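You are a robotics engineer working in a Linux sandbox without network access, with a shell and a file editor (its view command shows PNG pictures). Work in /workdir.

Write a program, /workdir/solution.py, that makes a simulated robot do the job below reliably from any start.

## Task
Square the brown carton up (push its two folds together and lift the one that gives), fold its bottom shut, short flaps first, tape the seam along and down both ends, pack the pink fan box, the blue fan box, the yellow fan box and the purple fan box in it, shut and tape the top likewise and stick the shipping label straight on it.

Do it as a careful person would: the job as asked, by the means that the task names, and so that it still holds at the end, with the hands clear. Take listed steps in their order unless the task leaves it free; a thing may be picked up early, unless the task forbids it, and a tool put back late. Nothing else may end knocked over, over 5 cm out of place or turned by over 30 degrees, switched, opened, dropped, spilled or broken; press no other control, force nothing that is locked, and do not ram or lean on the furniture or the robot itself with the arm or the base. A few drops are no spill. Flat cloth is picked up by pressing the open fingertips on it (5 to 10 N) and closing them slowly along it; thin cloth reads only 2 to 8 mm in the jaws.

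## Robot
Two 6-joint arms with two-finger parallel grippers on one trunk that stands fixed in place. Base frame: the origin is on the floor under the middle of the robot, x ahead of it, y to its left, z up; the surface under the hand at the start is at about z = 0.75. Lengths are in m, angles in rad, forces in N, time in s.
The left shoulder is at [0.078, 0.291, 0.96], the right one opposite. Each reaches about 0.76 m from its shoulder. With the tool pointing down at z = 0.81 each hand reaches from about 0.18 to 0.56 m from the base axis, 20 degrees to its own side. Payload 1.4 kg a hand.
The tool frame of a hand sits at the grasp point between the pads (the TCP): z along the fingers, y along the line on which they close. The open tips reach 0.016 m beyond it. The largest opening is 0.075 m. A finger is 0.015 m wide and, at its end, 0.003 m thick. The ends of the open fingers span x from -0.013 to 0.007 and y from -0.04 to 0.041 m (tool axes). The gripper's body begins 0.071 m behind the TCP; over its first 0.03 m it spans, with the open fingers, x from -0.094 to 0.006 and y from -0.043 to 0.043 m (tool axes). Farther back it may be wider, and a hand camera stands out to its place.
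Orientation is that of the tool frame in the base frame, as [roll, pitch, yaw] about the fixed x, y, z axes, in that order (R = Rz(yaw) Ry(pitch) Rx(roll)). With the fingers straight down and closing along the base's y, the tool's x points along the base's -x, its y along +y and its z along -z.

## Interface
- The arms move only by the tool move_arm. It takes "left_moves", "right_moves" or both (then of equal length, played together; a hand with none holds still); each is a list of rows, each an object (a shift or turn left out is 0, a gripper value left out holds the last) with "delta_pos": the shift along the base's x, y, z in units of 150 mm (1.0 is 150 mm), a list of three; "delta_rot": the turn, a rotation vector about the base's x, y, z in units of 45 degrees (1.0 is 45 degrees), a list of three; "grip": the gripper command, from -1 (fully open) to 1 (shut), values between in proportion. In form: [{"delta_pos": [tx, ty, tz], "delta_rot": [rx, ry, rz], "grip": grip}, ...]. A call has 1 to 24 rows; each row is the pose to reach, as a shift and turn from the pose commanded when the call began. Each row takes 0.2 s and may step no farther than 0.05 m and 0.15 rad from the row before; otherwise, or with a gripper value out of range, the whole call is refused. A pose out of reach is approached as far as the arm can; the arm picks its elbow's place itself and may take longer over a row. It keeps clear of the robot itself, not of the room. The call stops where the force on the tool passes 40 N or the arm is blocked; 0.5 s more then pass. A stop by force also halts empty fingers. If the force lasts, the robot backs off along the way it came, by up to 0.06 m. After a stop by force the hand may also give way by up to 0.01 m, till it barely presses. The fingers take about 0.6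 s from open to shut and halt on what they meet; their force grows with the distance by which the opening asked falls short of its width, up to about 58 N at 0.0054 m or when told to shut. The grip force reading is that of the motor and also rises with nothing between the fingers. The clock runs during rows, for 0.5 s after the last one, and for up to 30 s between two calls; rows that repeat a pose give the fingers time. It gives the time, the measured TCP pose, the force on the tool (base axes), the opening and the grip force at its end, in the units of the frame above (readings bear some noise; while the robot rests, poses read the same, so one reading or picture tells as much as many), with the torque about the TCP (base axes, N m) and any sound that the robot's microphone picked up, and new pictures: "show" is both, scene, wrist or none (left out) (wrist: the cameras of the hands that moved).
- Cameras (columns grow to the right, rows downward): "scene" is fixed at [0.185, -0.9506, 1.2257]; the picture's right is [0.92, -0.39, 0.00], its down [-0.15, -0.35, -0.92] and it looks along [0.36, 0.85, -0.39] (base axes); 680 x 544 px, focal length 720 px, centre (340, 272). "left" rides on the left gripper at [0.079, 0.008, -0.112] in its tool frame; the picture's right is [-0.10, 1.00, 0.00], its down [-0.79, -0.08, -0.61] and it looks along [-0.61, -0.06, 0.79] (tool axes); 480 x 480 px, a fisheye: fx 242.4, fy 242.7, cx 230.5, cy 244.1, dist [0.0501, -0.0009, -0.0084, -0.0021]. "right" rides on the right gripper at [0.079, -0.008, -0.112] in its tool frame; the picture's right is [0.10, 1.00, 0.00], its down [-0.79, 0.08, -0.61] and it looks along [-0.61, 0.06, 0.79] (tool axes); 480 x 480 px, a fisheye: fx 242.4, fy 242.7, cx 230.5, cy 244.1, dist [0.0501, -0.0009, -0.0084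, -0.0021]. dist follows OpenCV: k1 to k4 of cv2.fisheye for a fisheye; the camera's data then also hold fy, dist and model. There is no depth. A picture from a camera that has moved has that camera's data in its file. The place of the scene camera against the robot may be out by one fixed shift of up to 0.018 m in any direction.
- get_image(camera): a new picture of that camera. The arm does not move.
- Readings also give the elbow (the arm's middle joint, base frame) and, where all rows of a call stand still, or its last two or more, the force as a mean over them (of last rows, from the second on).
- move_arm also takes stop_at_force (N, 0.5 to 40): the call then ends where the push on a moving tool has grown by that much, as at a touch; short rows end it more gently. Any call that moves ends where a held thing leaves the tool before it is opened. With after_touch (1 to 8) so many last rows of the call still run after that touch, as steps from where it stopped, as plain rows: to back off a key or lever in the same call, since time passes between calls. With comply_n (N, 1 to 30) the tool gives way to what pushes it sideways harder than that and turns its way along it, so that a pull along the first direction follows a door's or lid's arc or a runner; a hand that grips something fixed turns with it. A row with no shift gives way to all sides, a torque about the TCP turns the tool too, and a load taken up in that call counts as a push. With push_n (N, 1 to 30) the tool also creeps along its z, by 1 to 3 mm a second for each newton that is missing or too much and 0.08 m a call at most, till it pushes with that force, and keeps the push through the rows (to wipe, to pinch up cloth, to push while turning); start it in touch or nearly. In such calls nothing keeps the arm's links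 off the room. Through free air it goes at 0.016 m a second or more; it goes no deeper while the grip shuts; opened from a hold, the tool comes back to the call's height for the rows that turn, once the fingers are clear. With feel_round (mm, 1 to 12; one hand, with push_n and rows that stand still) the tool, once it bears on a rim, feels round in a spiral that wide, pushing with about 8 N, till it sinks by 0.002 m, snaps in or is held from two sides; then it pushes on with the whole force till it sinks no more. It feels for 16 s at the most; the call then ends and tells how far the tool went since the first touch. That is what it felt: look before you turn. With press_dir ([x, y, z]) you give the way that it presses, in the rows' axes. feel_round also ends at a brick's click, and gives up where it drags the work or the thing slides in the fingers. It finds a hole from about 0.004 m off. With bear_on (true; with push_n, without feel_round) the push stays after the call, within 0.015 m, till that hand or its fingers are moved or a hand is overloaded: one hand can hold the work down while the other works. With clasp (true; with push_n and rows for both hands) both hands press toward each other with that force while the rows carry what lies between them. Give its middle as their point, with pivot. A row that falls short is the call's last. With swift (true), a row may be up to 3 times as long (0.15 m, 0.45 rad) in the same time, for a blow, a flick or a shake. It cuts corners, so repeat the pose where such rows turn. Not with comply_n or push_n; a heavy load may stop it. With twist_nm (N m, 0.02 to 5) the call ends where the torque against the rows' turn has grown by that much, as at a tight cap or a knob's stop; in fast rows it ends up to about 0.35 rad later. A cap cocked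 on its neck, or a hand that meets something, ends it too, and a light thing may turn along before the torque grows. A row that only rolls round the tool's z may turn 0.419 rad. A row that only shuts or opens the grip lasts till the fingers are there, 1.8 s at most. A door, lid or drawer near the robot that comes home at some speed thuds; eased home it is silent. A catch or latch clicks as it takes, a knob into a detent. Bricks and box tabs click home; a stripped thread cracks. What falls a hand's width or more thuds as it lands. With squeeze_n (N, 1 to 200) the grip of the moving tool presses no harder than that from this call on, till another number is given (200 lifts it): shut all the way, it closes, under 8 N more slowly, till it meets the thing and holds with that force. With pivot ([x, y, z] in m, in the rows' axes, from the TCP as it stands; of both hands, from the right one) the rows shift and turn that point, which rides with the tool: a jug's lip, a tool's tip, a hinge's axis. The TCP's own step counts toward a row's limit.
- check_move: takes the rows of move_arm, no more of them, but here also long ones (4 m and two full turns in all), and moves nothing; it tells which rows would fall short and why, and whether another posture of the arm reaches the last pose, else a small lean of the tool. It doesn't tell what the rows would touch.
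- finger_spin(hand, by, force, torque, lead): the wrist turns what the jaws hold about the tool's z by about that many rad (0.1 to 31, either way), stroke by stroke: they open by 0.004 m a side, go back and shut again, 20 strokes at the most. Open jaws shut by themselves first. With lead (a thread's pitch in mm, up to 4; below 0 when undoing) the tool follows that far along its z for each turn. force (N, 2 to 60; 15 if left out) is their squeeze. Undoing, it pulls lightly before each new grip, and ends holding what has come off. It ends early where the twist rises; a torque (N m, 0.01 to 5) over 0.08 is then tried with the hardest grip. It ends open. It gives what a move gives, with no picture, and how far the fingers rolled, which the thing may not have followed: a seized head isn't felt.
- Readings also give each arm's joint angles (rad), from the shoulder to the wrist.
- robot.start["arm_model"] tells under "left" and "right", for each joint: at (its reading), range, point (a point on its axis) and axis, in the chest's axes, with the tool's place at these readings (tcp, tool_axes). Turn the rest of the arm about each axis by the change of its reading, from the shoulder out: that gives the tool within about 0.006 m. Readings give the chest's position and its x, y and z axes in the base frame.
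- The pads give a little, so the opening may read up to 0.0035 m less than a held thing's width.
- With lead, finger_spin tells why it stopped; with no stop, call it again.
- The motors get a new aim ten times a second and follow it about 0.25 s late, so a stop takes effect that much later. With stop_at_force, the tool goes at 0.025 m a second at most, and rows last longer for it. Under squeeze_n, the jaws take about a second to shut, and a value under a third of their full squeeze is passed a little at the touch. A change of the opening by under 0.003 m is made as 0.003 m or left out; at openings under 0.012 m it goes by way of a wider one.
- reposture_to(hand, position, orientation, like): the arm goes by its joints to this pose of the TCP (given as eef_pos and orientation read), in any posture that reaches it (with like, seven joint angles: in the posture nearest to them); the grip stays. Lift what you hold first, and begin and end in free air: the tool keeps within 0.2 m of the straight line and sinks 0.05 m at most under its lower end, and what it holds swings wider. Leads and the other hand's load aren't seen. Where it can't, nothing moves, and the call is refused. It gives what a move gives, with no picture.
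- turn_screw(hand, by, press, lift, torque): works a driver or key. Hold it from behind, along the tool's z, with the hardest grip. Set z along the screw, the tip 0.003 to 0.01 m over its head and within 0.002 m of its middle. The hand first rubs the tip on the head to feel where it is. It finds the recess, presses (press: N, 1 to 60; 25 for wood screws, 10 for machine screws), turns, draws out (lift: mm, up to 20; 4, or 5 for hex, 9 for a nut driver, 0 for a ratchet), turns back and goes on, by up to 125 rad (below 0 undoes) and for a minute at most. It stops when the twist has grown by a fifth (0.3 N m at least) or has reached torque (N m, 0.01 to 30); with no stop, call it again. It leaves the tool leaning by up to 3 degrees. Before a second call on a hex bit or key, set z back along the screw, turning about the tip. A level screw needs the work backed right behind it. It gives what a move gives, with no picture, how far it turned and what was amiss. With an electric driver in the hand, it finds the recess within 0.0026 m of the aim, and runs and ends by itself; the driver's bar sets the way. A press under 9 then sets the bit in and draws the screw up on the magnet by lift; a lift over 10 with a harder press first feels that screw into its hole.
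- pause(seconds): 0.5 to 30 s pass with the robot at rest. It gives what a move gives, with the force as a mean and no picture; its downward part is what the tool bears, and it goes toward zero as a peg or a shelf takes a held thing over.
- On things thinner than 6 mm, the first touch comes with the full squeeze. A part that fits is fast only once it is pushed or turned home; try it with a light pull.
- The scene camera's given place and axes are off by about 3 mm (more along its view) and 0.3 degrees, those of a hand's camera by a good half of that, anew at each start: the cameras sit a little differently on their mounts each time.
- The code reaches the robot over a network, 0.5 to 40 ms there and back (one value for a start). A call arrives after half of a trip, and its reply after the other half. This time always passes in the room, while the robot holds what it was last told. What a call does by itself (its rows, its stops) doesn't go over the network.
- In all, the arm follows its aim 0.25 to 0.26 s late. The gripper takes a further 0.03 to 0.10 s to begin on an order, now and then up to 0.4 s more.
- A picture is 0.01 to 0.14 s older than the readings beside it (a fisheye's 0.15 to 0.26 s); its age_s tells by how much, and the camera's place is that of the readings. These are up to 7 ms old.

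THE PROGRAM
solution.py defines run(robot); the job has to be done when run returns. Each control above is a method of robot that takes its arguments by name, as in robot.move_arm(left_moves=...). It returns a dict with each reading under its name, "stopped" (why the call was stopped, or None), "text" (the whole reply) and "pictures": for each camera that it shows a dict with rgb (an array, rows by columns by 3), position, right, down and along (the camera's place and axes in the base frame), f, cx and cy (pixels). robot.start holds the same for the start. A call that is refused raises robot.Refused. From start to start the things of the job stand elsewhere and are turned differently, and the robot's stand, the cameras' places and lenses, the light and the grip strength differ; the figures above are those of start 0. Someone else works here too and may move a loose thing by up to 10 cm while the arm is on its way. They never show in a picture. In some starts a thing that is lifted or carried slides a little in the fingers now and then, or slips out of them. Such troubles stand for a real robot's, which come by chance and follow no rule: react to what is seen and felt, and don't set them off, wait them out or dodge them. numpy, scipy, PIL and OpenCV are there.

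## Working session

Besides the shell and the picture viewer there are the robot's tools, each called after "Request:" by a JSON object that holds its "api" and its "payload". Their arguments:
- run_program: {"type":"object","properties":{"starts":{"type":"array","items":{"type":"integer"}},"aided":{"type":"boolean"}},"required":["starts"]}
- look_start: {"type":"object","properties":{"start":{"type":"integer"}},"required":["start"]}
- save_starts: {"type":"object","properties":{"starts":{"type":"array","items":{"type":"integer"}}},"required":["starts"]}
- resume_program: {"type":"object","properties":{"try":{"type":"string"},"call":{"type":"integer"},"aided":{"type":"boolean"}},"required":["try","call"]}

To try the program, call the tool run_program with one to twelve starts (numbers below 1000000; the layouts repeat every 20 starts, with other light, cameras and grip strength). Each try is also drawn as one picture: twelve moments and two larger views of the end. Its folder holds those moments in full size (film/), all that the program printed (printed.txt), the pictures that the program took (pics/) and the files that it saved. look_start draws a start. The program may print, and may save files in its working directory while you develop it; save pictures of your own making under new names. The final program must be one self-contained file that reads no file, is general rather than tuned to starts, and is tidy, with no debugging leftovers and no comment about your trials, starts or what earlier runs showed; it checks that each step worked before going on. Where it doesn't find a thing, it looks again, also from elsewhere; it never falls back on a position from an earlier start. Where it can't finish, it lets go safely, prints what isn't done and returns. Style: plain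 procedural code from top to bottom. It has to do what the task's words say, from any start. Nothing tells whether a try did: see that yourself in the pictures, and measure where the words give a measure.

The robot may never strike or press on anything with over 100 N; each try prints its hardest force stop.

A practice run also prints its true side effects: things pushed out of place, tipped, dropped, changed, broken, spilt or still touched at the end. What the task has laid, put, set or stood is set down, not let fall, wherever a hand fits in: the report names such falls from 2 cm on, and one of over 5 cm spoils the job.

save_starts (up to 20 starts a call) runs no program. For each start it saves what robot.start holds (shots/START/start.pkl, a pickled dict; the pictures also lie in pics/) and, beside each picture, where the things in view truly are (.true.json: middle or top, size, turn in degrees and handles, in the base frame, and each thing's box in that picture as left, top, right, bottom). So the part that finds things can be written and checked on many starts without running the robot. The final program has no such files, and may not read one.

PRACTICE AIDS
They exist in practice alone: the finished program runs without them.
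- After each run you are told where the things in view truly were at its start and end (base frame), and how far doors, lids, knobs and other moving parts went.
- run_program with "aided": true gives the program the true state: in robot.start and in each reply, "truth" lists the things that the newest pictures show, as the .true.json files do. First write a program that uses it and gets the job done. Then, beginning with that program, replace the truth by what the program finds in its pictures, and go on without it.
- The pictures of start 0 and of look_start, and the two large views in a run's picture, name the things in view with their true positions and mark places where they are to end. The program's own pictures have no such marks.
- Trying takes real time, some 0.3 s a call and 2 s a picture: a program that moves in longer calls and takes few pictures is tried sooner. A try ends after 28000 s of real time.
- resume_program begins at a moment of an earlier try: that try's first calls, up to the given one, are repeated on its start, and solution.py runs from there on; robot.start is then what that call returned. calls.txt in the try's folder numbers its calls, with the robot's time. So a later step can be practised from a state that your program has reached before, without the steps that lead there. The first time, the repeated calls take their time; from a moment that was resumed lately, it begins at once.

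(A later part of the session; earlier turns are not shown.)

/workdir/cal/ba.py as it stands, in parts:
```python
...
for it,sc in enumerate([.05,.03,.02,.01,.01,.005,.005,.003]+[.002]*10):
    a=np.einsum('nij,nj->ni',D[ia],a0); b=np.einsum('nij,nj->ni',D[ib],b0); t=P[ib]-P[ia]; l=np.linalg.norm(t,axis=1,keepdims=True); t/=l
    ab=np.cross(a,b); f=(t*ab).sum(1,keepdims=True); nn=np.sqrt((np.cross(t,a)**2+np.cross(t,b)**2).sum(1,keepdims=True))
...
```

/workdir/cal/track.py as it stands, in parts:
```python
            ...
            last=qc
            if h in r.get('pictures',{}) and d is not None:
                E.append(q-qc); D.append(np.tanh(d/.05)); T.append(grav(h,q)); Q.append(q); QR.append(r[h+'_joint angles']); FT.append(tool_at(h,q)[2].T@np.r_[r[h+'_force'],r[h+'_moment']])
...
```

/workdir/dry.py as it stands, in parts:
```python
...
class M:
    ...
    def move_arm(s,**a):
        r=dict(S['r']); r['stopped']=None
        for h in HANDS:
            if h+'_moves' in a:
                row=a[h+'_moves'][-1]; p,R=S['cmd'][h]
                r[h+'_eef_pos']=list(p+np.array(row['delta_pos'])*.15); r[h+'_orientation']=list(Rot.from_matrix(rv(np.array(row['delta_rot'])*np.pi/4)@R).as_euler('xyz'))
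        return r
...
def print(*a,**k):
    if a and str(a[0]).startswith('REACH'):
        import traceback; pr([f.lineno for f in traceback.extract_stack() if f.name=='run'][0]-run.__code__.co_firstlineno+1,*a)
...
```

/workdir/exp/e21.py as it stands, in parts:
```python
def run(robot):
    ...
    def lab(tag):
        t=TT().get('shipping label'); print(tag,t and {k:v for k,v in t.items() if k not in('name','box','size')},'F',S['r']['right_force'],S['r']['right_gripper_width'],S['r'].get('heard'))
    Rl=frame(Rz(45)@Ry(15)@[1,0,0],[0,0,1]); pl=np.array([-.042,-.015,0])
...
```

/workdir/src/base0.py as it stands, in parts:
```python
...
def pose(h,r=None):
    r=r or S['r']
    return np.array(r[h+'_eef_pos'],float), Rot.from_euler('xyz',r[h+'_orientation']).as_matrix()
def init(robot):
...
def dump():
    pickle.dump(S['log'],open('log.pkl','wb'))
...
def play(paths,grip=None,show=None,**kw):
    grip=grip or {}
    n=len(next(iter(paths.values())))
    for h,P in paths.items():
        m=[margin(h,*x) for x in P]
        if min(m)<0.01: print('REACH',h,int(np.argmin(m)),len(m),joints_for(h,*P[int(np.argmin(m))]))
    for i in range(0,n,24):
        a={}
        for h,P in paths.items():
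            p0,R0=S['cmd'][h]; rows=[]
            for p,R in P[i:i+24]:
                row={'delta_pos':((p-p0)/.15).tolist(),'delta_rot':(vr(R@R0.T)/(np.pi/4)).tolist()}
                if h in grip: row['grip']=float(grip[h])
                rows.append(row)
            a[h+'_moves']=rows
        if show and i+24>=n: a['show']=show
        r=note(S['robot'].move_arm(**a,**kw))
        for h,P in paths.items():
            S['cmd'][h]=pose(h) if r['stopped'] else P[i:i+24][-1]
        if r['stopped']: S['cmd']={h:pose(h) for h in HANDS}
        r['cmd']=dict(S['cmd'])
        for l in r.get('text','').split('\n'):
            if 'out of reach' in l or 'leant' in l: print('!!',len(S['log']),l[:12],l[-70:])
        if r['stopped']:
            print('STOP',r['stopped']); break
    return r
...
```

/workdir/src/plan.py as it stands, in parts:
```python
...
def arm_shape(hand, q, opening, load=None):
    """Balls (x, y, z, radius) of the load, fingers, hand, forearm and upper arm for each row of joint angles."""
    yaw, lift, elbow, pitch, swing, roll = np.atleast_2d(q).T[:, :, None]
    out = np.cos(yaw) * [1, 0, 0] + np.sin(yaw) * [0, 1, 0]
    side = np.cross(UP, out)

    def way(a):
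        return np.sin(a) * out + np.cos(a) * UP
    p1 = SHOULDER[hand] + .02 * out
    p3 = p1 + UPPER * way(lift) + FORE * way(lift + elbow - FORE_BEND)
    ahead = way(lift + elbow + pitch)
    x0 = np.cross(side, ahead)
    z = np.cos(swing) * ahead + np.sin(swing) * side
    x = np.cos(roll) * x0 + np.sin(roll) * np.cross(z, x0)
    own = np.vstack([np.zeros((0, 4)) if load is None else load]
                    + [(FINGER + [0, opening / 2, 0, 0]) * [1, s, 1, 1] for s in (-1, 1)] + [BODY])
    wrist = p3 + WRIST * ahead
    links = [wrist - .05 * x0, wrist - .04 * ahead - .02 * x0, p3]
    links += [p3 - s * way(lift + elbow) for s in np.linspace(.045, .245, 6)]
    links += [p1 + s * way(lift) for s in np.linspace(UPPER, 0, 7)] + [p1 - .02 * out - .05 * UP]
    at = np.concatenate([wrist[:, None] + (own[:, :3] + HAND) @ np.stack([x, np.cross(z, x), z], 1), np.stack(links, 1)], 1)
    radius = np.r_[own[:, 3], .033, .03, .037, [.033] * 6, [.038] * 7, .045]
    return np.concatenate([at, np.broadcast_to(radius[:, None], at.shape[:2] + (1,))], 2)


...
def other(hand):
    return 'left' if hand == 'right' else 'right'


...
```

```bash
cd /workdir; mkdir -p parts; cat > parts/p0_head.py <<'EOF'
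"""Erects a flat carton, tapes its bottom, packs four fan boxes, tapes its top and labels it.

Lengths are in m and forces in N. Joint angles are in rad, all other angles in degrees.
A pose is (position, axes); the pose of a hand is that of the point between its fingertips.
"""
from itertools import product
from types import SimpleNamespace as Record

import cv2
import numpy as np
from scipy import sparse
from scipy.spatial.transform import Rotation

HANDS = ('left', 'right')
SIDE = {'left': 1, 'right': -1}
OTHER = {'left': 'right', 'right': 'left'}
TABLE = .75
UP = np.array([0, 0, 1.])
NONE = np.zeros(3)
DOWN = np.diag([-1., 1, -1])

link = Record(robot=None, reply=None)
arms = {}
things = {}


class Stuck(Exception):
    """A step cannot be finished."""


# ---------------------------------------------------------------- geometry

def vec(*values):
    return np.array(values, float)


def unit(v):
    return np.asarray(v, float) / np.linalg.norm(v, axis=-1, keepdims=True)


def turned(rotation_vector):
    return cv2.Rodrigues(np.asarray(rotation_vector, float))[0]


def turn_of(R):
    return Rotation.from_matrix(R).as_rotvec()


def sin(angle):
    return np.sin(np.radians(angle))


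def cos(angle):
    return np.cos(np.radians(angle))


def Rx(angle):
    c, s = cos(angle), sin(angle)
    return np.array([[1, 0, 0], [0, c, -s], [0, s, c]])


def Ry(angle):
    c, s = cos(angle), sin(angle)
    return np.array([[c, 0, s], [0, 1, 0], [-s, 0, c]])


def Rz(angle):
    c, s = cos(angle), sin(angle)
    return np.array([[c, -s, 0], [s, c, 0], [0, 0, 1]])


def heading(v):
    return np.degrees(np.arctan2(v[1], v[0]))


def wrapped(angle, period=360):
    return (angle + period / 2) % period - period / 2


def shifted(pose, shift):
    return (pose[0] + shift, *pose[1:])


def block(centre, R, size):
    return np.asarray(centre, float), R, np.asarray(size, float) / 2


EOF
cat > parts/p1_arm.py <<'EOF'
# ---------------------------------------------------------------- the arms: kinematics and shape

SHOULDER = {'left': vec(.06, .3, .96), 'right': vec(.06, -.3, .96)}
UPPER, FORE, FORE_BEND, WRIST = .264, .2523, .2402, .0739
TIP = vec(-.001, 0, .016)
HAND = vec(.0442, 0, .1665) + TIP
LOW = vec(-2.5, -1.536, .035, -1.536, -1.536, -2.059)
HIGH = vec(2.5, 2.059, 3.054, 1.536, 1.536, 2.059)
STIFFNESS = vec(80, 80, 80, 10, 10, 10)
SWEEP = vec(.4, .4, .35, .25, .2, .12)
LENS = {hand: vec(.079, .008 * SIDE[hand], -.112) - TIP for hand in HANDS}
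WIDEST = .075

FINGER = np.array([(x, thick / 2, z, thick / 2 + .001)
                   for z, back, thick in ((-.003, -.009, .004), (-.016, -.009, .008), (-.031, -.013, .011),
                                          (-.046, -.021, .015), (-.061, -.039, .019), (-.078, -.082, .022))
                   for x in np.linspace(back, .008 - thick / 2, 2 + int(-back / .025))])
BODY = np.array([(x, y, -.098, .012) for x in (-.069, -.043, -.017) for y in (-.032, .032)]
                + [(-.043, 0, z, .031) for z in (-.121, -.151, -.1825)]
                + [(x, 0, -.134, .01) for x in (0, .025, .05)] + [(.089, 0, -.138, .022)])
FIXED = [block([0, 0, .835], np.eye(3), [.33, .86, .07]), block([-.04, 0, 1.2], np.eye(3), [.08, .08, .8]),
         block([.5, -1, .9], np.eye(3), [1, .64, .3])]
TABLE_TOP = block([.6, 0, TABLE - .05], np.eye(3), [1, 3, .1])


def joints_for(hand, p, R):
    """Joint angles for one pose or a stack of poses, and the room (rad) left to the nearest limit."""
    w = p - R @ HAND - SHOULDER[hand]
    yaw = np.arctan2(w[..., 1], w[..., 0])
    c, s = np.cos(yaw)[..., None], np.sin(yaw)[..., None]
    out, side = c * R[..., 0, :] + s * R[..., 1, :], c * R[..., 1, :] - s * R[..., 0, :]
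    dip = np.arctan2(-R[..., 2, 2], out[..., 2])
    r = np.hypot(w[..., 0], w[..., 1]) - .02 - WRIST * np.cos(dip)
    z = w[..., 2] + WRIST * np.sin(dip)
    d = np.hypot(r, z)
    lift = np.pi / 2 - np.arctan2(z, r) - np.arccos(np.clip((UPPER ** 2 + d * d - FORE ** 2) / (2 * UPPER * d), -1, 1))
    elbow = np.pi + FORE_BEND - np.arccos(np.clip((UPPER ** 2 + FORE ** 2 - d * d) / (2 * UPPER * FORE), -1, 1))
    q = np.stack([yaw, lift, elbow, dip + np.pi / 2 - lift - elbow, np.arcsin(np.clip(side[..., 2], -1, 1)),
                  np.arctan2(side[..., 0], side[..., 1])], -1)
    return q, np.minimum(np.minimum(q - LOW, HIGH - q).min(-1), (UPPER + FORE - d) * 10)


def hand_at(hand, q):
    """The pose for joint angles, and the Jacobian (rows: shift, turn)."""
    yaw, lift, elbow, pitch, swing, roll = q
    out, side = vec(np.cos(yaw), np.sin(yaw), 0), vec(-np.sin(yaw), np.cos(yaw), 0)
    angles = vec(lift, lift + elbow - FORE_BEND, lift + elbow + pitch, lift + elbow + pitch + np.pi / 2)[:, None]
    upper, fore, ahead, under = np.sin(angles) * out + np.cos(angles) * UP
    joints = SHOULDER[hand] + np.cumsum([NONE, .02 * out, UPPER * upper, FORE * fore, WRIST * ahead, NONE], axis=0)
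    z = np.cos(swing) * ahead + np.sin(swing) * side
    across = np.cos(swing) * side - np.sin(swing) * ahead
    R = np.array([np.cos(roll) * under + np.sin(roll) * across, np.cos(roll) * across - np.sin(roll) * under, z]).T
    p = joints[-1] + R @ HAND
    axes = np.array([UP, side, side, side, -under, z])
    return p, R, np.vstack([np.cross(axes, p - joints).T, axes.T])


def own_weight(q):
    """The torque that the arm's weight puts on each joint."""
    lift, elbow, pitch, swing = q[1:5]
    ahead = lift + elbow + pitch
    wrist = (.855 + .574 * np.cos(swing)) * np.sin(ahead)
    fore = wrist + 4.54 * np.sin(lift + elbow - FORE_BEND)
    return vec(0, fore + 7.46 * np.sin(lift), fore, wrist, .574 * np.sin(swing) * np.cos(ahead), 0)


def error_terms(torque):
    """What the joint readings miss grows with these terms: an offset, flex and backlash."""
    return np.array([np.ones(6), torque, np.tanh(torque / .2)])


def arm_shape(hand, q, opening, load=None):
    """Balls (x, y, z, radius) of the load, fingers, hand, forearm and upper arm for each row of joint angles."""
    yaw, lift, elbow, pitch, swing, roll = np.atleast_2d(q).T[:, :, None]
    out = np.cos(yaw) * [1, 0, 0] + np.sin(yaw) * [0, 1, 0]
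    side = np.cos(yaw) * [0, 1, 0] - np.sin(yaw) * [1, 0, 0]

    def way(angle):
        return np.sin(angle) * out + np.cos(angle) * UP

    root = SHOULDER[hand] + .02 * out
    fore_end = root + UPPER * way(lift) + FORE * way(lift + elbow - FORE_BEND)
    ahead, under = way(lift + elbow + pitch), way(lift + elbow + pitch + np.pi / 2)
    z = np.cos(swing) * ahead + np.sin(swing) * side
    across = np.cos(swing) * side - np.sin(swing) * ahead
    axes = np.stack([np.cos(roll) * under + np.sin(roll) * across, np.cos(roll) * across - np.sin(roll) * under, z], 1)
    own = np.vstack([np.zeros((0, 4)) if load is None else load.balls]
                    + [(FINGER + [0, opening / 2, 0, 0]) * [1, s, 1, 1] for s in (-1, 1)] + [BODY])
    wrist = fore_end + WRIST * ahead
    at = np.concatenate([wrist[:, None] + (own[:, :3] + HAND) @ axes,
                         np.stack([wrist - .05 * under, wrist - .04 * ahead - .02 * under, fore_end], 1),
                         fore_end[:, None] - np.linspace(.045, .245, 6)[:, None] * way(lift + elbow)[:, None],
                         root[:, None] + np.linspace(UPPER, 0, 7)[:, None] * way(lift)[:, None],
                         (root - .02 * out - .05 * UP)[:, None]], 1)
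    radius = np.r_[own[:, 3], .033, .03, .037, [.033] * 6, [.038] * 7, .045]
    return np.concatenate([at, np.broadcast_to(radius[:, None], at.shape[:2] + (1,))], 2)


def gap_to_blocks(balls, blocks):
    gap = np.ones(balls.shape[:-2])
    for centre, R, half in blocks:
        d = np.abs((balls[..., :3] - centre) @ R) - half
        outside = np.sqrt((np.maximum(d, 0) ** 2).sum(-1)) + np.minimum(d.max(-1), 0)
        gap = np.minimum(gap, (outside - balls[..., 3]).min(-1))
    return gap


def gap_between(a, b):
    square = ((a[..., :3] ** 2).sum(-1)[..., :, None] + (b[..., :3] ** 2).sum(-1)[..., None, :]
              - 2 * a[..., :3] @ np.swapaxes(b[..., :3], -1, -2))
    return (np.sqrt(np.maximum(square, 0)) - a[..., :, None, 3] - b[..., None, :, 3]).min((-1, -2))


def gap_to_robot(balls):
    """The gap between an arm and its own links, the trunk and the next work place."""
    return np.min([gap_to_blocks(balls[:, :-2], FIXED), gap_between(balls[:, :-17], balls[:, -8:]),
                   gap_between(balls[:, :-24], balls[:, -14:-8]) + .01,
                   gap_between(balls[:, -18:-17], balls[:, -14:-8]) + .015], axis=0)


# ---------------------------------------------------------------- the arms: readings and moves

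def reading(hand):
    R = Rotation.from_euler('xyz', link.reply[hand + '_orientation']).as_matrix()
    return np.array(link.reply[hand + '_eef_pos']), R


def read_joints(hand):
    """The joint angles as read, and the terms of their error."""
    tcp, R = reading(hand)
    q = joints_for(hand, tcp + R @ TIP, R)[0]
    force = felt(hand)
    moment = link.reply[hand + '_moment'] - np.cross(R @ TIP, force)
    torque = hand_at(hand, q)[2].T @ np.r_[force, moment] * (np.linalg.norm(force) > 2)
    return q, error_terms(own_weight(q) + torque)


def true_joints(hand):
    q, terms = read_joints(hand)
    return q + (arms[hand].errors * terms).sum(0)


def pose(hand):
    return hand_at(hand, true_joints(hand))[:2]


def felt(hand):
    return np.array(link.reply[hand + '_force'], float)


def jaws(hand):
    return link.reply[hand + '_gripper_width']


def shape_now(hand):
    return arm_shape(hand, true_joints(hand), jaws(hand), arms[hand].load)


def resync(hand):
    """Takes the hand's present place as the one commanded."""
    arm = arms[hand]
    arm.sent, arm.goal, arm.trim = reading(hand), (*pose(hand), NONE), NONE


def connect(robot):
    link.robot, link.reply = robot, robot.start
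    things.clear()
    for hand in HANDS:
        arms[hand] = Record(errors=USUAL_ERRORS.copy(), mount=np.zeros(6), grey=None, load=None)
        resync(hand)


def aim(hand, p, R, force):
    """The TCP pose to command so that the soft arm stands at a pose, bears its load and exerts a force."""
    arm = arms[hand]
    q, room = joints_for(hand, p + arm.trim, R)
    if room < -.05:
        raise Stuck('the %s hand cannot reach %s' % (hand, p.round(3)))
    wrench = np.r_[force, NONE]
    if arm.load:
        lift = arm.load.weight * UP
        wrench = np.r_[force + lift, np.cross(R @ arm.load.point, force) + np.cross(R @ arm.load.centre, lift)]
    torque = hand_at(hand, q)[2].T @ wrench
    q = q + torque / STIFFNESS - (arm.errors * error_terms(own_weight(q) - torque)).sum(0)
    p, R, _ = hand_at(hand, np.clip(q, LOW + .01, HIGH - .01))
    return p - R @ TIP, R


def send(goals, grip=None, show=None, **options):
    """Plays rows of (position, axes, force) for each hand. Tells whether they all ran."""
    count = len(next(iter(goals.values())))
    for first in range(0, count, 24):
        call, last = dict(options), {}
        for hand, rows in goals.items():
            p0, R0 = arms[hand].sent
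            aims = [aim(hand, *row) for row in rows[first:first + 24]]
            jaw = {'grip': float(np.clip(1 - 2 * grip[hand] / WIDEST, -1, 1))} if hand in (grip or {}) else {}
            call[hand + '_moves'] = [dict(jaw, delta_pos=((p - p0) / .15).tolist(),
                                          delta_rot=(turn_of(R @ R0.T) / (np.pi / 4)).tolist()) for p, R in aims]
            last[hand] = aims[-1], rows[first:first + 24][-1]
        if show and first + 24 >= count:
            call['show'] = show
        link.reply = link.robot.move_arm(**call)
        for hand in goals:
            arms[hand].sent, arms[hand].goal = last[hand]
        short = [line for line in link.reply['text'].split('\n') if 'out of reach' in line]
        halted = [hand for hand in HANDS if link.reply['stopped'] or any(hand in line for line in short)]
        for hand in halted:
            resync(hand)
        if halted:
            return False
    return True


def blend(a, b, share):
    return a[0] + (b[0] - a[0]) * share, turned(turn_of(b[1] @ a[1].T) * share) @ a[1], a[2] + (b[2] - a[2]) * share


def stride(a, b, step):
    """The length of the row from one pose to the next, as a share of what is allowed."""
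    return max(np.linalg.norm(b[0] - a[0]) / step, np.linalg.norm(turn_of(b[1] @ a[1].T)) / min(.145, .03 + step * 3))


def move(step=.03, hold=0, grip=None, show=None, squeeze=None, **ways):
    """Moves the named hands together along straight lines through poses, each with an optional force to exert."""
    ways = {hand: way if isinstance(way, list) else [way] for hand, way in ways.items()}
    ways = {hand: [arms[hand].goal] + [(*goal, NONE)[:3] for goal in way] for hand, way in ways.items()}
    rows, sent = {hand: [] for hand in ways}, {hand: arms[hand].sent for hand in ways}
    for leg in range(len(next(iter(ways.values()))) - 1):
        count = 1
        while True:
            part = {hand: [blend(*way[leg:leg + 2], (i + 1) / count) for i in range(count)] for hand, way in ways.items()}
            aims = {hand: [aim(hand, *row) for row in [ways[hand][leg]] + part[hand]] for hand in ways}
            longest = max(stride(a, b, step) for line in aims.values() for a, b in zip(line, line[1:]))
            if longest <= 1 and all(stride(sent[hand], aims[hand][1], .049) <= 1 for hand in ways) or count > 200:
                break
            count = max(count + 1, int(np.ceil(count * longest)))
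        for hand in ways:
            rows[hand] += part[hand]
            sent[hand] = aims[hand][-1]
    rows = {hand: line + line[-1:] * hold for hand, line in rows.items()}
    return send(rows, grip, show, **({'squeeze_n': squeeze} if squeeze else {}))


def set_jaws(squeeze=None, **openings):
    return move(grip=openings, squeeze=squeeze, **{hand: arms[hand].goal for hand in openings})


def settle(*hands):
    """Makes up for what hands in free air have come to rest off their goals."""
    for _ in range(3):
        off = {hand: arms[hand].goal[0] - pose(hand)[0] for hand in hands}
        off = {hand: miss for hand, miss in off.items() if .0015 < np.linalg.norm(miss) < .02}
        if not off:
            return
        for hand in off:
            arms[hand].trim = np.clip(arms[hand].trim + off[hand] * .8, -.01, .01)
        move(**{hand: arms[hand].goal for hand in off})


def route(hand, goal, blocks, opening, room=.02):
    """A clear way to a pose as rows of joint angles, found by growing two random trees toward each other."""
    ends = np.array([joints_for(hand, *end[:2])[0] for end in (arms[hand].goal, goal)])
    neighbour = shape_now(OTHER[hand])

    def gaps(q):
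        balls = arm_shape(hand, q, opening, arms[hand].load)
        return np.min([gap_to_blocks(balls, blocks + [TABLE_TOP]), gap_between(balls, neighbour) - .015,
                       gap_to_robot(balls)], axis=0)

    def line(a, b):
        return np.linspace(a, b, int(np.linalg.norm((b - a) * SWEEP) / .015) + 2)

    def clear(a, b):
        q = line(a, b)
        away = np.linalg.norm((q[:, None] - ends) * SWEEP, axis=2)
        return (gaps(q) > np.minimum(room, (at_ends + .15 * away).min(1) - .004)).all()

    at_ends = gaps(ends)
    if clear(*ends):
        return line(*ends)
    chance = np.random.default_rng(0)
    trees, found = [[[ends[0]]], [[ends[1]]]], []
    for n in range(2000):
        mine, theirs = trees[n % 2], trees[1 - n % 2]
        way = mine[int(len(mine) * chance.random() ** 2)]
        q = way[-1] + (ends[1 - n % 2] - way[-1]) * chance.random() / 2
        q = q + chance.normal(0, chance.choice([.02, .05, .09]), 6) / SWEEP
        q = np.clip(q, LOW + [0, 0, .5, .08, .15, .08], HIGH - [0, 0, .1, .08, .15, .08])
        if clear(way[-1], q):
            mine.append(way + [q])
            for rest in sorted(theirs, key=lambda other: np.linalg.norm((other[-1] - q) * SWEEP))[:3]:
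                if clear(q, rest[-1]):
                    found.append((mine[-1] + rest[::-1])[::1 - 2 * (n % 2)])
        if len(found) > 12:
            break
    if not found:
        raise Stuck('there is no clear way for the %s hand' % hand)
    best = min(found, key=lambda way: np.linalg.norm(np.diff(way, axis=0) * SWEEP, axis=1).sum())
    return np.vstack([best[:1]] + [line(a, b)[1:] for a, b in zip(best, best[1:])])


def travel(hand, goal, opening=None, step=.04, blocks=None):
    """Takes a hand through free air to a pose, around all that is known to stand about."""
    for _ in range(3):
        q = route(hand, goal, obstacles() if blocks is None else blocks, max(jaws(hand), opening or 0))
        fine = [(*hand_at(hand, a + (b - a) * s)[:2], NONE) for a, b in zip(q, q[1:]) for s in (0, .33, .67)]
        fine.append((*goal[:2], NONE))
        if arms[hand].goal[2].any():
            move(**{hand: arms[hand].goal[:2]})
        rows = fine[:1]
        for now, then in zip(fine[1:], fine[2:]):
            if stride(rows[-1], then, step) > .95:
                rows.append(now)
        if send({hand: rows + fine[-1:]}, None if opening is None else {hand: opening}):
            if arms[hand].load or np.linalg.norm(pose(hand)[0] - goal[0]) < .02:
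                return
            resync(hand)
    raise Stuck('the %s arm is held up on its way' % hand)


def comfort(hand, poses, blocks, opening=0., touched=(), load=None):
    """How much room (m) an arm has in all these poses, and its balls there. Fingers may meet the touched blocks."""
    q, room = joints_for(hand, np.array([p[0] for p in poses]), np.array([p[1] for p in poses]))
    score = (room.min() - .04) / 8
    if score < 0:
        return score - 1, None
    balls = arm_shape(hand, q, opening, load)
    body = balls[:, -30:]
    return min(score, gap_to_robot(balls).min(), gap_to_blocks(balls, blocks).min(),
               gap_to_blocks(body, [*touched, TABLE_TOP]).min()), balls


def best_of(choices, rate, what):
    """The choice that leaves most room."""
    scored = [(rate(choice), choice) for choice in choices]
    score, choice = max(scored, key=lambda pair: pair[0], default=(-1, None))
    if score < 0:
        raise Stuck('there is no room to ' + what)
    return choice


EOF
grep -h "out of reach" runs/0[23]*/printed.txt | head -3; python3 - <<'EOF'
import pickle,glob
n=0
for f in sorted(glob.glob('/workdir/runs/0[0-3]*/log.pkl')):
    if '035' in f: continue
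    for r in pickle.load(open(f,'rb')):
        for l in r.get('text','').split('\n'):
            if ('out of reach' in l or 'short' in l) and n<8: print(f[14:17],l[:260]); n+=1
EOF
```

```text
002 right hand out of reach, approached as far as the arm can: row 3 (row 3: joint 4 at its end (1 is at the shoulder); short by 0.015 m and 0.07 rad)
012 left hand out of reach, approached as far as the arm can: row 10 (row 10: the arm can't take that pose from this posture; short by 0.04 m and 0.105 rad)
012 left hand out of reach, approached as far as the arm can: row 1 (row 1: the arm can't take that pose from this posture; short by 0.023 m and 0.087 rad)
015 left hand out of reach, approached as far as the arm can: row 2 (row 2: joint 4 at its end (1 is at the shoulder); short by 0.04 m and 0.0 rad)
016 left hand out of reach, approached as far as the arm can: row 2 (row 2: joint 4 at its end (1 is at the shoulder); short by 0.011 m and 0.052 rad)
016 left hand out of reach, approached as far as the arm can: row 3 (row 3: joint 4 at its end (1 is at the shoulder); short by 0.034 m and 0.105 rad)
017 right hand out of reach, approached as far as the arm can: row 11 (row 11: joint 4 at its end (1 is at the shoulder); short by 0.011 m and 0.017 rad)
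018 left hand out of reach, approached as far as the arm can: row 6 (row 6: the arm can't take that pose from this posture; short by 0.01 m and 0.017 rad)
```

```bash
cd /workdir; sed -i 's/any(hand in line for line in short)/any(line.startswith(hand) for line in short)/' parts/p1_arm.py
cat > parts/p2_cam.py <<'EOF'
# ---------------------------------------------------------------- cameras and self-calibration

USUAL_ERRORS = np.array([[0, 0, 0, 0, 0, 0], [.8, .8, .8, 6, 6, 6], [3, 3, 3, 4, 4, 4]]) / 1000
ERROR_SPREAD = np.array([[15, 8, 8, 25, 25, 20], [.3, .3, .3, 2, 2, 2], [1, 1, 1, 2, 2, 1]]) / 1000
MOUNT_SPREAD = vec(.001, .001, .001, .002, .002, .002)
VIEW_SPREAD = vec(.0007, .0007, .0005, .002, .002, .003)
OWN_HAND = np.array([(150, 195), (315, 195), (400, 290), (400, 400), (340, 480), (130, 480), (55, 400), (55, 290)])


def newest_view(hand):
    """The picture that a hand's camera has just taken, with all that is needed to place it."""
    picture = link.reply['pictures'][hand]
    q, terms = read_joints(hand)
    p, R, _ = hand_at(hand, q)
    view = Record(hand=hand, rgb=picture['rgb'], q=q, terms=terms, lens=R.T @ (picture['position'] - p),
                  tilt=R.T @ np.column_stack([picture['right'], picture['down'], picture['along']]),
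                  focal=vec(picture['f'], picture['fy']), centre=vec(picture['cx'], picture['cy']),
                  dist=np.r_[picture['dist'][::-1], 1], opening=jaws(hand),
                  balls=np.vstack([shape_now(h)[0] for h in HANDS]))
    place_view(view)
    return view


def place_view(view):
    """Sets a view's true place. Gives how that place changes with the joint errors and the camera's mount."""
    arm = arms[view.hand]
    p, R, J = hand_at(view.hand, view.q + (arm.errors * view.terms).sum(0))
    view.at, view.axes = p + R @ (view.lens + arm.mount[:3]), R @ turned(arm.mount[3:]) @ view.tilt
    view.tool = p, R
    J[:3] += np.cross(J[3:].T, view.at - p).T
    return np.hstack([J * term for term in view.terms] + [np.kron(np.eye(2), R)])


def snap(*hands):
    """New views from these hands, at rest."""
    move(show='wrist', **{hand: arms[hand].goal for hand in hands})
    return [newest_view(hand) for hand in hands]


def pixels_of(view, points):
    local = (np.asarray(points) - view.at) @ view.axes
    off = np.hypot(local[..., 0], local[..., 1]) + 1e-12
    angle = np.minimum(np.arctan2(off, local[..., 2]), 1.4)
    return view.centre + view.focal * local[..., :2] * (angle * np.polyval(view.dist, angle ** 2) / off)[..., None]


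def lens_rays(view, pixels):
    flat = (pixels - view.centre) / view.focal
    angle = off = np.linalg.norm(flat, axis=-1, keepdims=True) + 1e-12
    for _ in range(6):
        angle = np.minimum(off / np.polyval(view.dist, angle ** 2), 1.4)
    return np.concatenate([flat * np.sin(angle) / off, np.cos(angle)], -1)


def shared_features(views):
    """Spots seen in two views: the numbers of both views and the ray in each camera's axes."""
    mask = cv2.circle(np.zeros(views[0].rgb.shape[:2], np.uint8), (235, 242), 262, 255, -1)
    cv2.fillPoly(mask, [OWN_HAND], 0)
    sift, seen, pairs = cv2.SIFT_create(1200, contrastThreshold=.015), [], []
    for number, view in enumerate(views):
        spots, looks = sift.detectAndCompute(cv2.cvtColor(view.rgb, cv2.COLOR_RGB2GRAY), mask)
        if len(spots) > 20:
            rays = lens_rays(view, np.array([spot.pt for spot in spots]) - .25)
            seen.append((number, rays, np.sqrt(looks / looks.sum(1, keepdims=True))))
    for (a, rays_a, looks_a), (b, rays_b, looks_b) in product(seen, seen):
        base = views[b].at - views[a].at
        if a >= b or np.linalg.norm(base) < .03:
            continue
        alike = looks_a @ looks_b.T
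        match = alike.argmax(1)
        unlike = np.sqrt(np.maximum(1 - np.partition(alike, -2, axis=1)[:, -2:], 0))
        skew = (np.cross(unit(base), rays_a @ views[a].axes.T) * (rays_b[match] @ views[b].axes.T)).sum(1)
        good = (unlike[:, 1] < .8 * unlike[:, 0]) & (alike.argmax(0)[match] == np.arange(len(match))) & (abs(skew) < .2)
        if good.sum() < 14:
            continue
        here, there = rays_a[good], rays_b[match[good]]
        fits = cv2.findEssentialMat(here[:, :2] / here[:, 2:], there[:, :2] / there[:, 2:], np.eye(3),
                                    cv2.RANSAC, .999, .006)[1]
        if fits is not None and fits.sum() >= max(12, good.sum() / 2):
            pairs += [(a, b, *rays) for rays, fit in zip(zip(here, there), fits) if fit]
    return [np.array(column) for column in zip(*pairs)]


def calibrate(views):
    """Finds the errors of the joint readings that make the rays to shared spots meet. Gives how many do meet."""
    shared = shared_features(views)
    if not shared:
        return 0
    a, b, rays_a, rays_b = shared
    count, own = len(views), USUAL_ERRORS.size + 6
    prior = np.r_[np.tile(np.r_[ERROR_SPREAD.ravel(), MOUNT_SPREAD], 2), np.tile(VIEW_SPREAD, count)] ** -2
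    x = np.zeros(len(prior))
    entries = np.repeat(np.arange(len(a)), 12), np.hstack([6 * n[:, None] + np.arange(6) for n in (a, b)]).ravel()
    for tolerance in (.05, .03, .02, .01, .01, .005, .005, .003, .002, .002, .002, .002, .002):
        for hand, values in zip(HANDS, x[:2 * own].reshape(2, -1)):
            arms[hand].errors, arms[hand].mount = USUAL_ERRORS + values[:-6].reshape(3, 6), values[-6:]
        effect = np.hstack([np.zeros((6 * count, 2 * own)), np.eye(6 * count)])
        for n, view in enumerate(views):
            first = own * HANDS.index(view.hand)
            effect[6 * n:6 * n + 6, first:first + own] = place_view(view)
        strays = x[2 * own:].reshape(-1, 6)
        at = np.array([view.at for view in views]) + strays[:, :3]
        axes = Rotation.from_rotvec(strays[:, 3:]).as_matrix() @ np.array([view.axes for view in views])
        u, v = np.einsum('nij,nj->ni', axes[a], rays_a), np.einsum('nij,nj->ni', axes[b], rays_b)
        base, normal = unit(at[b] - at[a]), np.cross(u, v)
        skew = (base * normal).sum(1, keepdims=True)
        scale = np.sqrt((np.cross(base, u) ** 2 + np.cross(base, v) ** 2).sum(1, keepdims=True))
        by_shift = (normal - base * skew) / np.linalg.norm(at[b] - at[a], axis=1, keepdims=True)
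        slopes = np.hstack([-by_shift, np.cross(u, np.cross(v, base)), by_shift, np.cross(v, np.cross(base, u))]) / scale
        miss = skew / scale
        weight = 1 / (1 + (miss / tolerance) ** 2) / tolerance
        J = sparse.csr_matrix(((slopes * weight).ravel(), entries), (len(a), 6 * count))
        x = x - np.linalg.solve(effect.T @ (J.T @ J).toarray() @ effect + np.diag(prior),
                                effect.T @ (J.T @ (miss * weight).ravel()) + prior * x)
    return int((abs(miss) < .004).sum())


EOF
cat > off.py <<'EOF'
"""offline helpers: from off import *"""
import glob,pickle,sys,time
for _f in sorted(glob.glob('/workdir/parts/p*.py')): exec(compile(open(_f).read(),_f,'exec'))
np.set_printoptions(precision=3,suppress=True,linewidth=200)
def I(v,k=1): return ','.join('%.0f'%(x*k) for x in np.ravel(v))
def old_views(run):
    L=pickle.load(open(f'/workdir/runs/{run}/log.pkl','rb')); connect(Record(start=L[0])); V=[]; T={}
    for r in L:
        for t in r.get('truth',[]): T[t['name']]=t
        for h in HANDS:
            if h in r.get('pictures',{}): link.reply=r; V.append(newest_view(h))
    return V,T
def outline(im,view,b,col=(255,0,255),k=1):
    c,R,h=b
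    for ax in range(3):
        for s,t in product((-1,1),(-1,1)):
            P=np.roll(np.c_[np.linspace(-1,1,12),np.full(12,s),np.full(12,t)],ax,1)*h@R.T+c
            cv2.polylines(im,[((pixels_of(view,P)+.5)*k*16-8).astype(np.int32)],False,col,1,cv2.LINE_AA,4)
def sheet(ims,cols,name='a',scale=1):
    h=max(i.shape[0] for i in ims); w=max(i.shape[1] for i in ims); W=np.zeros((h*((len(ims)+cols-1)//cols),w*cols,3),np.uint8)
    for k,i in enumerate(ims): W[k//cols*h:k//cols*h+i.shape[0],k%cols*w:k%cols*w+i.shape[1]]=i if i.ndim==3 else i[...,None]
    cv2.imwrite(f'/workdir/pics/{name}.png',cv2.resize(W,None,fx=scale,fy=scale,interpolation=cv2.INTER_AREA)[...,::-1])
EOF
cat > t7.py <<'EOF'
from off import *
rng=np.random.default_rng(0)
for run in ('035_start7','035_start1','035_start4'):
    V,T=old_views(run); t=time.time(); n=calibrate(V); print(run,len(V),n,time.time()-t)
    for h in HANDS: print(' ',I(arms[h].errors[0],1000),'|',(arms[h].errors[1]*1000).round(1),(arms[h].errors[2]*1000).round(1),(arms[h].mount*1000).round(1))
    full=np.array([v.tool[0] for v in V]); pickle.dump((V,T,arms),open(f'cal/{run}_v.pkl','wb'))
    for m in (8,12,12,16):
        sub=[v for h in HANDS for v in rng.choice([v for v in V if v.hand==h],m,replace=False)]
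        t=time.time(); n=calibrate(sub); t=time.time()-t
        for v in V: place_view(v)
        d=np.array([v.tool[0] for v in V])-full; print('   ',m,n,'%.1fs'%t,'rms',(np.sqrt((d**2).mean(0))*1000).round(1))
EOF
python3 t7.py
```

```text
035_start7 96 88420 58.93868684768677
  -14,4,-3,-37,3,22 | [0.8 0.9 0.7 4.  4.3 6. ] [3.  2.5 3.  2.7 2.3 4. ] [-0.5  0.6 -1.4 -1.7 -3.9 -0.1]
  -12,-0,3,-17,-1,13 | [0.8 1.  0.6 5.4 6.6 5.9] [1.9 4.6 3.1 2.4 3.7 3.9] [ 0.2  1.7 -1.9 -0.2 -0.9 -0.7]
    8 2349 3.1s rms [0.3 0.2 0.6]
    12 3613 5.0s rms [0.6 0.5 0.5]
    12 5012 5.9s rms [0.5 0.8 0.6]
    16 7387 8.1s rms [0.3 0.4 0.4]
035_start1 96 72567 63.04012727737427
  -11,-1,-3,-18,-8,13 | [0.7 0.8 0.6 3.9 4.9 6. ] [1.7 2.8 3.  2.9 3.4 3.9] [-0.1  0.  -0.7 -0.6 -3.6  0.1]
  -8,2,-2,15,-15,1 | [0.8 0.7 0.7 4.5 5.7 6. ] [3.  4.9 3.  3.2 3.1 4. ] [ 2.7  0.5 -1.5  0.4  3.  -0.3]
    8 3119 2.9s rms [0.8 0.4 0.5]
    12 4262 5.3s rms [0.6 0.4 0.5]
    12 3980 5.8s rms [0.4 0.3 0.8]
    16 12134 7.4s rms [0.3 0.4 0.3]
035_start4 96 80994 60.26215147972107
  19,14,-1,48,-8,5 | [0.7 0.5 0.6 4.5 2.  5.9] [1.7 1.9 3.  3.3 2.3 3.8] [ 0.4  0.4 -1.4 -0.2 -3.3 -0.2]
  31,-5,4,-4,-43,-0 | [0.8 0.9 0.5 6.5 6.5 6. ] [3.  4.6 3.1 2.1 4.1 4. ] [-2.   2.5  2.4 -1.8  0.8 -1.2]
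    8 1845 3.1s rms [1.  0.9 1.2]
    12 4369 4.5s rms [0.3 0.2 0.7]
    12 2920 4.4s rms [0.4 0.4 0.9]
    16 9524 9.4s rms [0.2 0.3 0.5]
```

```bash
cd /workdir; sed -i 's/\[.8, .8, .8, 6, 6, 6\], \[3, 3, 3, 4, 4, 4\]/[.8, .8, .65, 5, 5, 5], [2.5, 3.5, 3, 3, 3, 3]/; s/MOUNT_SPREAD = vec(.001, .001, .001, .002, .002, .002)/MOUNT_SPREAD = vec(.001, .001, .001, .0025, .0025, .0025)/' parts/p2_cam.py
cat > t8.py <<'EOF'
from off import *
ims=[]
for run in ('035_start7','035_start1','035_start4'):
    V,T,A=pickle.load(open(f'cal/{run}_v.pkl','rb'))
    if run[-1]=='7':
        for n in ('pink fan box','shipping label','red tape gun','brown carton','brown carton back wall','brown carton left wall','brown carton right wall','brown carton back top flap','brown carton left top flap','brown carton front bottom flap'): print({k:v for k,v in T[n].items() if k!='box'})
        print(list(T))
    B={n:block(t['centre'],Rz(t['yaw']),[.125,.05,.04]) for n,t in T.items() if 'fan box' in n}
    c=T['brown carton']; C=Rz(c['yaw']+90); B['c']=block(np.r_[c['centre'][:2],.757]+C@[0,-.087,0],C,[.272,.418,.012])
    for n in ('pink fan box','blue fan box','yellow fan box','purple fan box'):
        c=B[n][0]
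        ok=[v for v in V if cv2.pointPolygonTest(OWN_HAND,tuple(pixels_of(v,c)),True)<-40 and np.abs(pixels_of(v,c)-240).max()<180]
        v=min(ok,key=lambda v:np.linalg.norm(v.at-c)); im=cv2.resize(v.rgb,None,fx=2,fy=2,interpolation=cv2.INTER_CUBIC)
        for b in B.values(): outline(im,v,b,k=2)
        u,w=(pixels_of(v,c)*2).astype(int); ims.append(im[w-120:w+120,u-120:u+120])
sheet(ims,4)
EOF
python3 t8.py
```

```text
{'name': 'pink fan box', 'centre': [0.393, 0.149, 0.77], 'size': [0.125, 0.05, 0.04], 'yaw': 171.0, 'tilt': 0, 'foot_top_z': [0.75, 0.79]}
{'name': 'shipping label', 'centre': [0.702, -0.299, 0.825], 'size': [0.076, 0.114, 0.0], 'yaw': -86.0, 'tilt': 0, 'foot_top_z': [0.824, 0.826]}
{'name': 'red tape gun', 'centre': [0.558, -0.481, 0.779], 'size': [0.307, 0.125, 0.058], 'yaw': -12.0, 'tilt': 0, 'foot_top_z': [0.75, 0.808], 'handles': [[0.463, -0.478, 0.779]]}
{'name': 'brown carton', 'centre': [0.376, -0.057, 0.752], 'size': [0.24, 0.101, 0.004], 'yaw': -81.0, 'tilt': 0, 'foot_top_z': [0.75, 0.753]}
{'name': 'brown carton back wall', 'centre': [0.402, -0.225, 0.762], 'moves': 'turns', 'axis': [-0.99, -0.15, 0.0], 'pivot': [0.42, -0.344, 0.76], 'now': 178.0, 'shut_open': [90.0, 0.0]}
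{'name': 'brown carton left wall', 'centre': [0.37, -0.022, 0.759], 'moves': 'turns', 'axis': [-0.99, -0.15, 0.0], 'pivot': [0.383, -0.106, 0.76], 'now': 2.0, 'shut_open': [90.0, 0.0]}
{'name': 'brown carton right wall', 'centre': [0.407, -0.26, 0.755], 'moves': 'turns', 'axis': [-0.99, -0.15, 0.0], 'pivot': [0.394, -0.176, 0.753], 'now': 2.0, 'shut_open': [90.0, 0.0]}
{'name': 'brown carton back top flap', 'centre': [0.494, -0.211, 0.762], 'handles': [[0.529, -0.205, 0.762]], 'moves': 'turns', 'axis': [-0.15, 0.99, 0.0], 'pivot': [0.452, -0.217, 0.762], 'now': 0.0, 'shut_open': [90.0, 0.0]}
{'name': 'brown carton left top flap', 'centre': [0.459, -0.009, 0.759], 'handles': [[0.493, -0.003, 0.759]], 'moves': 'turns', 'axis': [-0.15, 0.99, -0.03], 'pivot': [0.416, -0.015, 0.759], 'now': 0.0, 'shut_open': [90.0, 0.0]}
{'name': 'brown carton front bottom flap', 'centre': [0.283, -0.071, 0.752], 'handles': [[0.243, -0.038, 0.752]], 'moves': 'turns', 'axis': [-0.15, 0.99, 0.0], 'pivot': [0.326, -0.065, 0.752], 'now': 0.0, 'shut_open': [90.0, 0.0]}
['brown carton', 'pink fan box', 'brown carton inside', 'blue fan box', 'yellow fan box', 'purple fan box', 'shipping label', 'brown carton front bottom flap', 'brown carton left bottom flap', 'brown carton left wall', 'brown carton back bottom flap', 'brown carton back wall', 'brown carton left top flap', 'brown carton front top flap', 'brown carton right bottom flap', 'brown carton right wall', 'brown carton back top flap', 'small pink plug', 'small black plug', 'brown carton right top flap', 'red tape gun', 'small white plug', 'carton leaflet', 'label feeder', 'small purple plug', 'white test fan']
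```

View /workdir/pics/a.png

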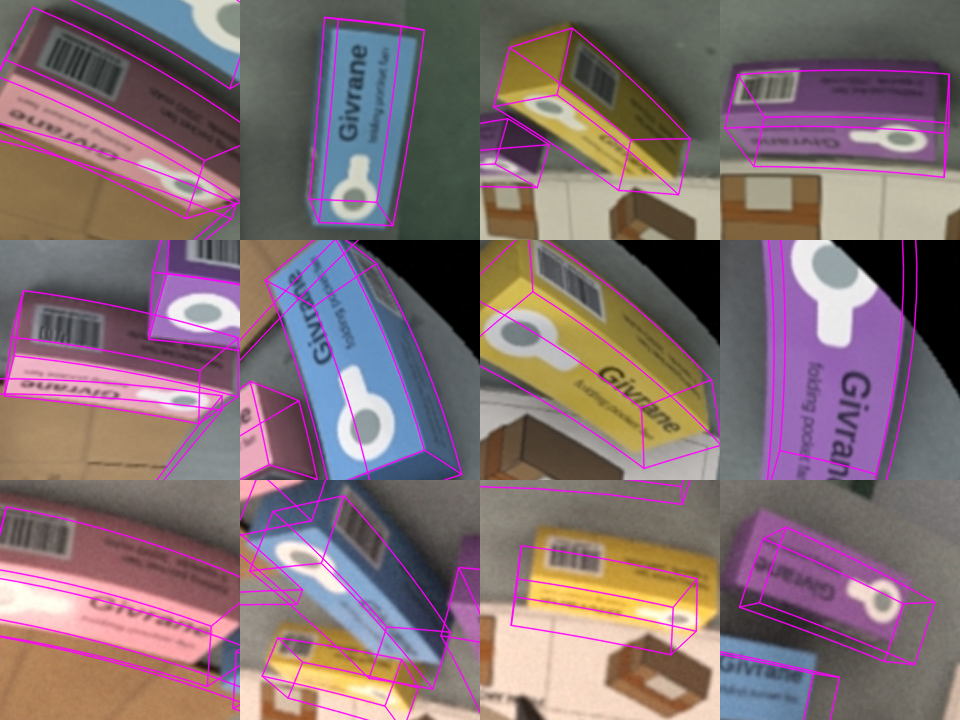

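```bash
cd /workdir; cat > t9.py <<'EOF'
from off import *
import matplotlib; matplotlib.use('Agg'); import matplotlib.pyplot as plt
fig,ax=plt.subplots(2,3,figsize=(15,9)); rng=np.random.default_rng(0)
for k,run in enumerate(('035_start7','035_start1','035_start4')):
    V,T,A=pickle.load(open(f'cal/{run}_v.pkl','rb'))
    print(T['carton leaflet'],T['label feeder'])
    for j,h in enumerate(HANDS):
        X=[];tab=[]
        for v in V:
            if v.hand!=h: continue
            im=cv2.blur(v.rgb.astype(np.float32),(3,3)); uv=rng.integers(20,460,(1500,2)); d=lens_rays(v,uv)@v.axes.T; P=v.at+d*((.77-v.at[2])/d[:,2:])
            ok=(d[:,2]<0)&(P[:,0]>.22)&(P[:,0]<.7)&(P[:,1]>-.6)&(P[:,1]<.3); X.append(im[uv[ok,1],uv[ok,0]]); tab.append(np.median(im[400:460,210:260].reshape(-1,3),0))
        X=np.vstack(X)+3; X=X[X.max(1)>25]; print(run,h,'hand grey',np.percentile(tab,[10,50,90],axis=0).round().tolist())
        ax[j,k].scatter(np.log(X[:,0]/X[:,1]),np.log(X[:,2]/X[:,1]),c=np.clip(X/255,0,1),s=2); ax[j,k].set_xlim(-1,1.6); ax[j,k].set_ylim(-1.5,1); ax[j,k].grid()
plt.tight_layout(); plt.savefig('pics/a.png',dpi=75)
EOF
python3 t9.py
```

```text
Traceback (most recent call last):
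  File "/workdir/t9.py", line 2, in <module>
    import matplotlib; matplotlib.use('Agg'); import matplotlib.pyplot as plt
    ^^^^^^^^^^^^^^^^^
ModuleNotFoundError: No module named 'matplotlib'
```

View /workdir/pics/a.png

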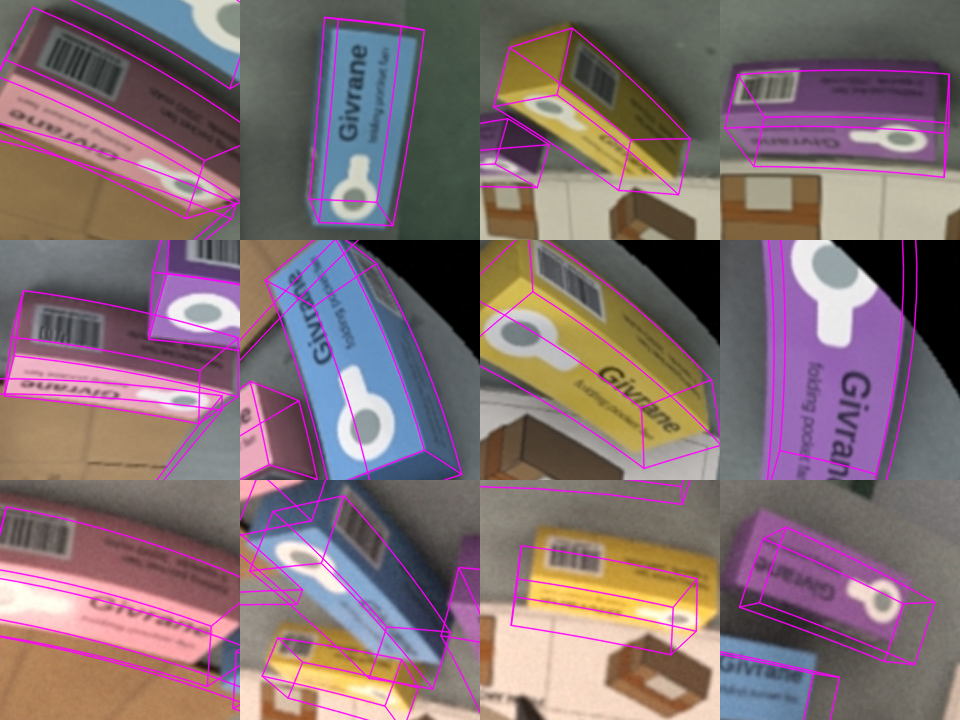

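```bash
cd /workdir; cat > t9.py <<'EOF'
from off import *
rng=np.random.default_rng(0); ims=[]
for j,h in enumerate(HANDS):
  for k,run in enumerate(('035_start7','035_start1','035_start4')):
        V,T,A=pickle.load(open(f'cal/{run}_v.pkl','rb'))
        if j: print([(T[n]['centre'],T[n]['size'],T[n]['yaw']) for n in ('carton leaflet','label feeder')])
        X=[];tab=[]
        for v in V:
            if v.hand!=h: continue
            im=cv2.blur(v.rgb.astype(np.float32),(3,3)); uv=rng.integers(20,460,(2500,2)); d=lens_rays(v,uv)@v.axes.T; P=v.at+d*((.77-v.at[2])/d[:,2:])
            ok=(d[:,2]<0)&(P[:,0]>.22)&(P[:,0]<.7)&(P[:,1]>-.6)&(P[:,1]<.3); X.append(im[uv[ok,1],uv[ok,0]]); tab.append(np.median(im[400:460,210:260].reshape(-1,3),0))
        X=np.vstack(X)+3; X=X[X.max(1)>25]; print(run,h,'hand grey',np.percentile(tab,[10,50,90],axis=0).round().tolist())
        W=np.full((375,390,3),255,np.uint8); W[::75]=200; W[:,::75]=200; W[150]=0; W[:,150]=0
        u=np.clip((np.log(X[:,0]/X[:,1])+1)*150,0,389).astype(int); w=np.clip((1-np.log(X[:,2]/X[:,1]))*150,0,374).astype(int); W[w,u]=np.clip(X,0,255); ims.append(W)
sheet(ims,3)
EOF
python3 t9.py
```

```text
035_start7 left hand grey [[16.0, 19.0, 16.0], [28.0, 29.0, 26.0], [55.0, 55.0, 50.0]]
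035_start1 left hand grey [[27.0, 30.0, 31.0], [42.0, 43.0, 46.0], [74.0, 74.0, 76.0]]
035_start4 left hand grey [[25.0, 24.0, 22.0], [41.0, 37.0, 35.0], [77.0, 68.0, 65.0]]
[([0.814, 0.01, 0.883], [0.42, 0.193, 0.265], -90.0), ([0.728, -0.297, 0.787], [0.12, 0.118, 0.075], -86.0)]
035_start7 right hand grey [[21.0, 20.0, 18.0], [34.0, 33.0, 31.0], [57.0, 55.0, 51.0]]
[([0.714, 0.01, 0.883], [0.42, 0.193, 0.265], -90.0), ([0.606, -0.33, 0.787], [0.12, 0.118, 0.075], -90.0)]
035_start1 right hand grey [[26.0, 26.0, 26.0], [40.0, 40.0, 41.0], [66.0, 67.0, 70.0]]Traceback (most recent call last):
  File "/workdir/t9.py", line 6, in <module>
    if j: print([(T[n]['centre'],T[n]['size'],T[n]['yaw']) for n in ('carton leaflet','label feeder')])
                  ~^^^
KeyError: 'carton leaflet'
```

View /workdir/pics/a.png

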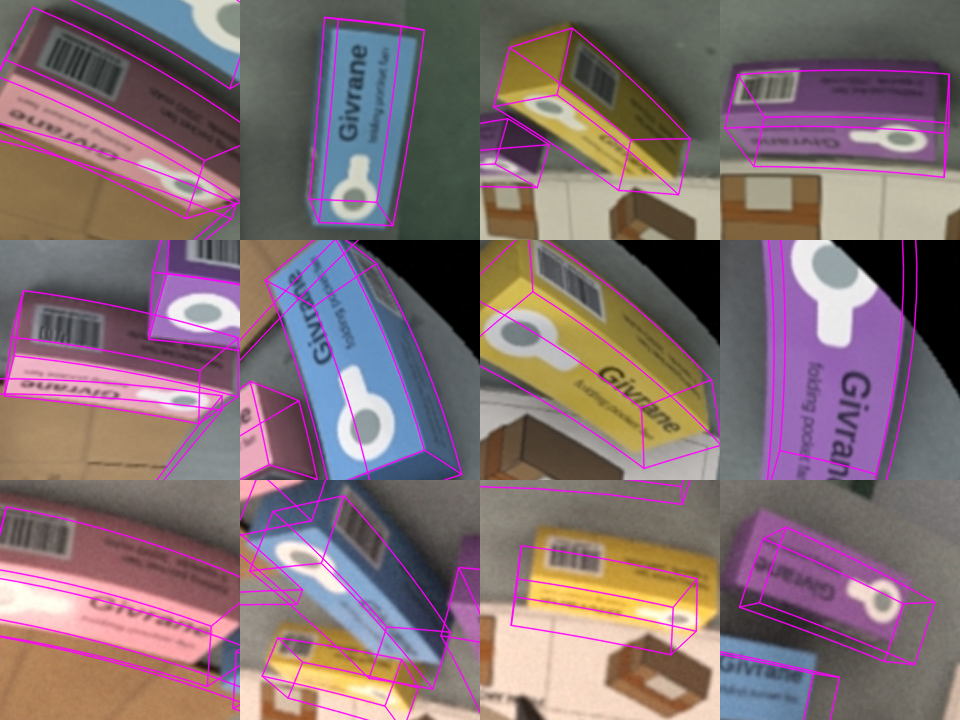

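```bash
cd /workdir; sed -i '/if j: print/d; s/; print(run,h,.hand grey.*$//' t9.py; python3 t9.py && echo ok
```

```text
ok
```

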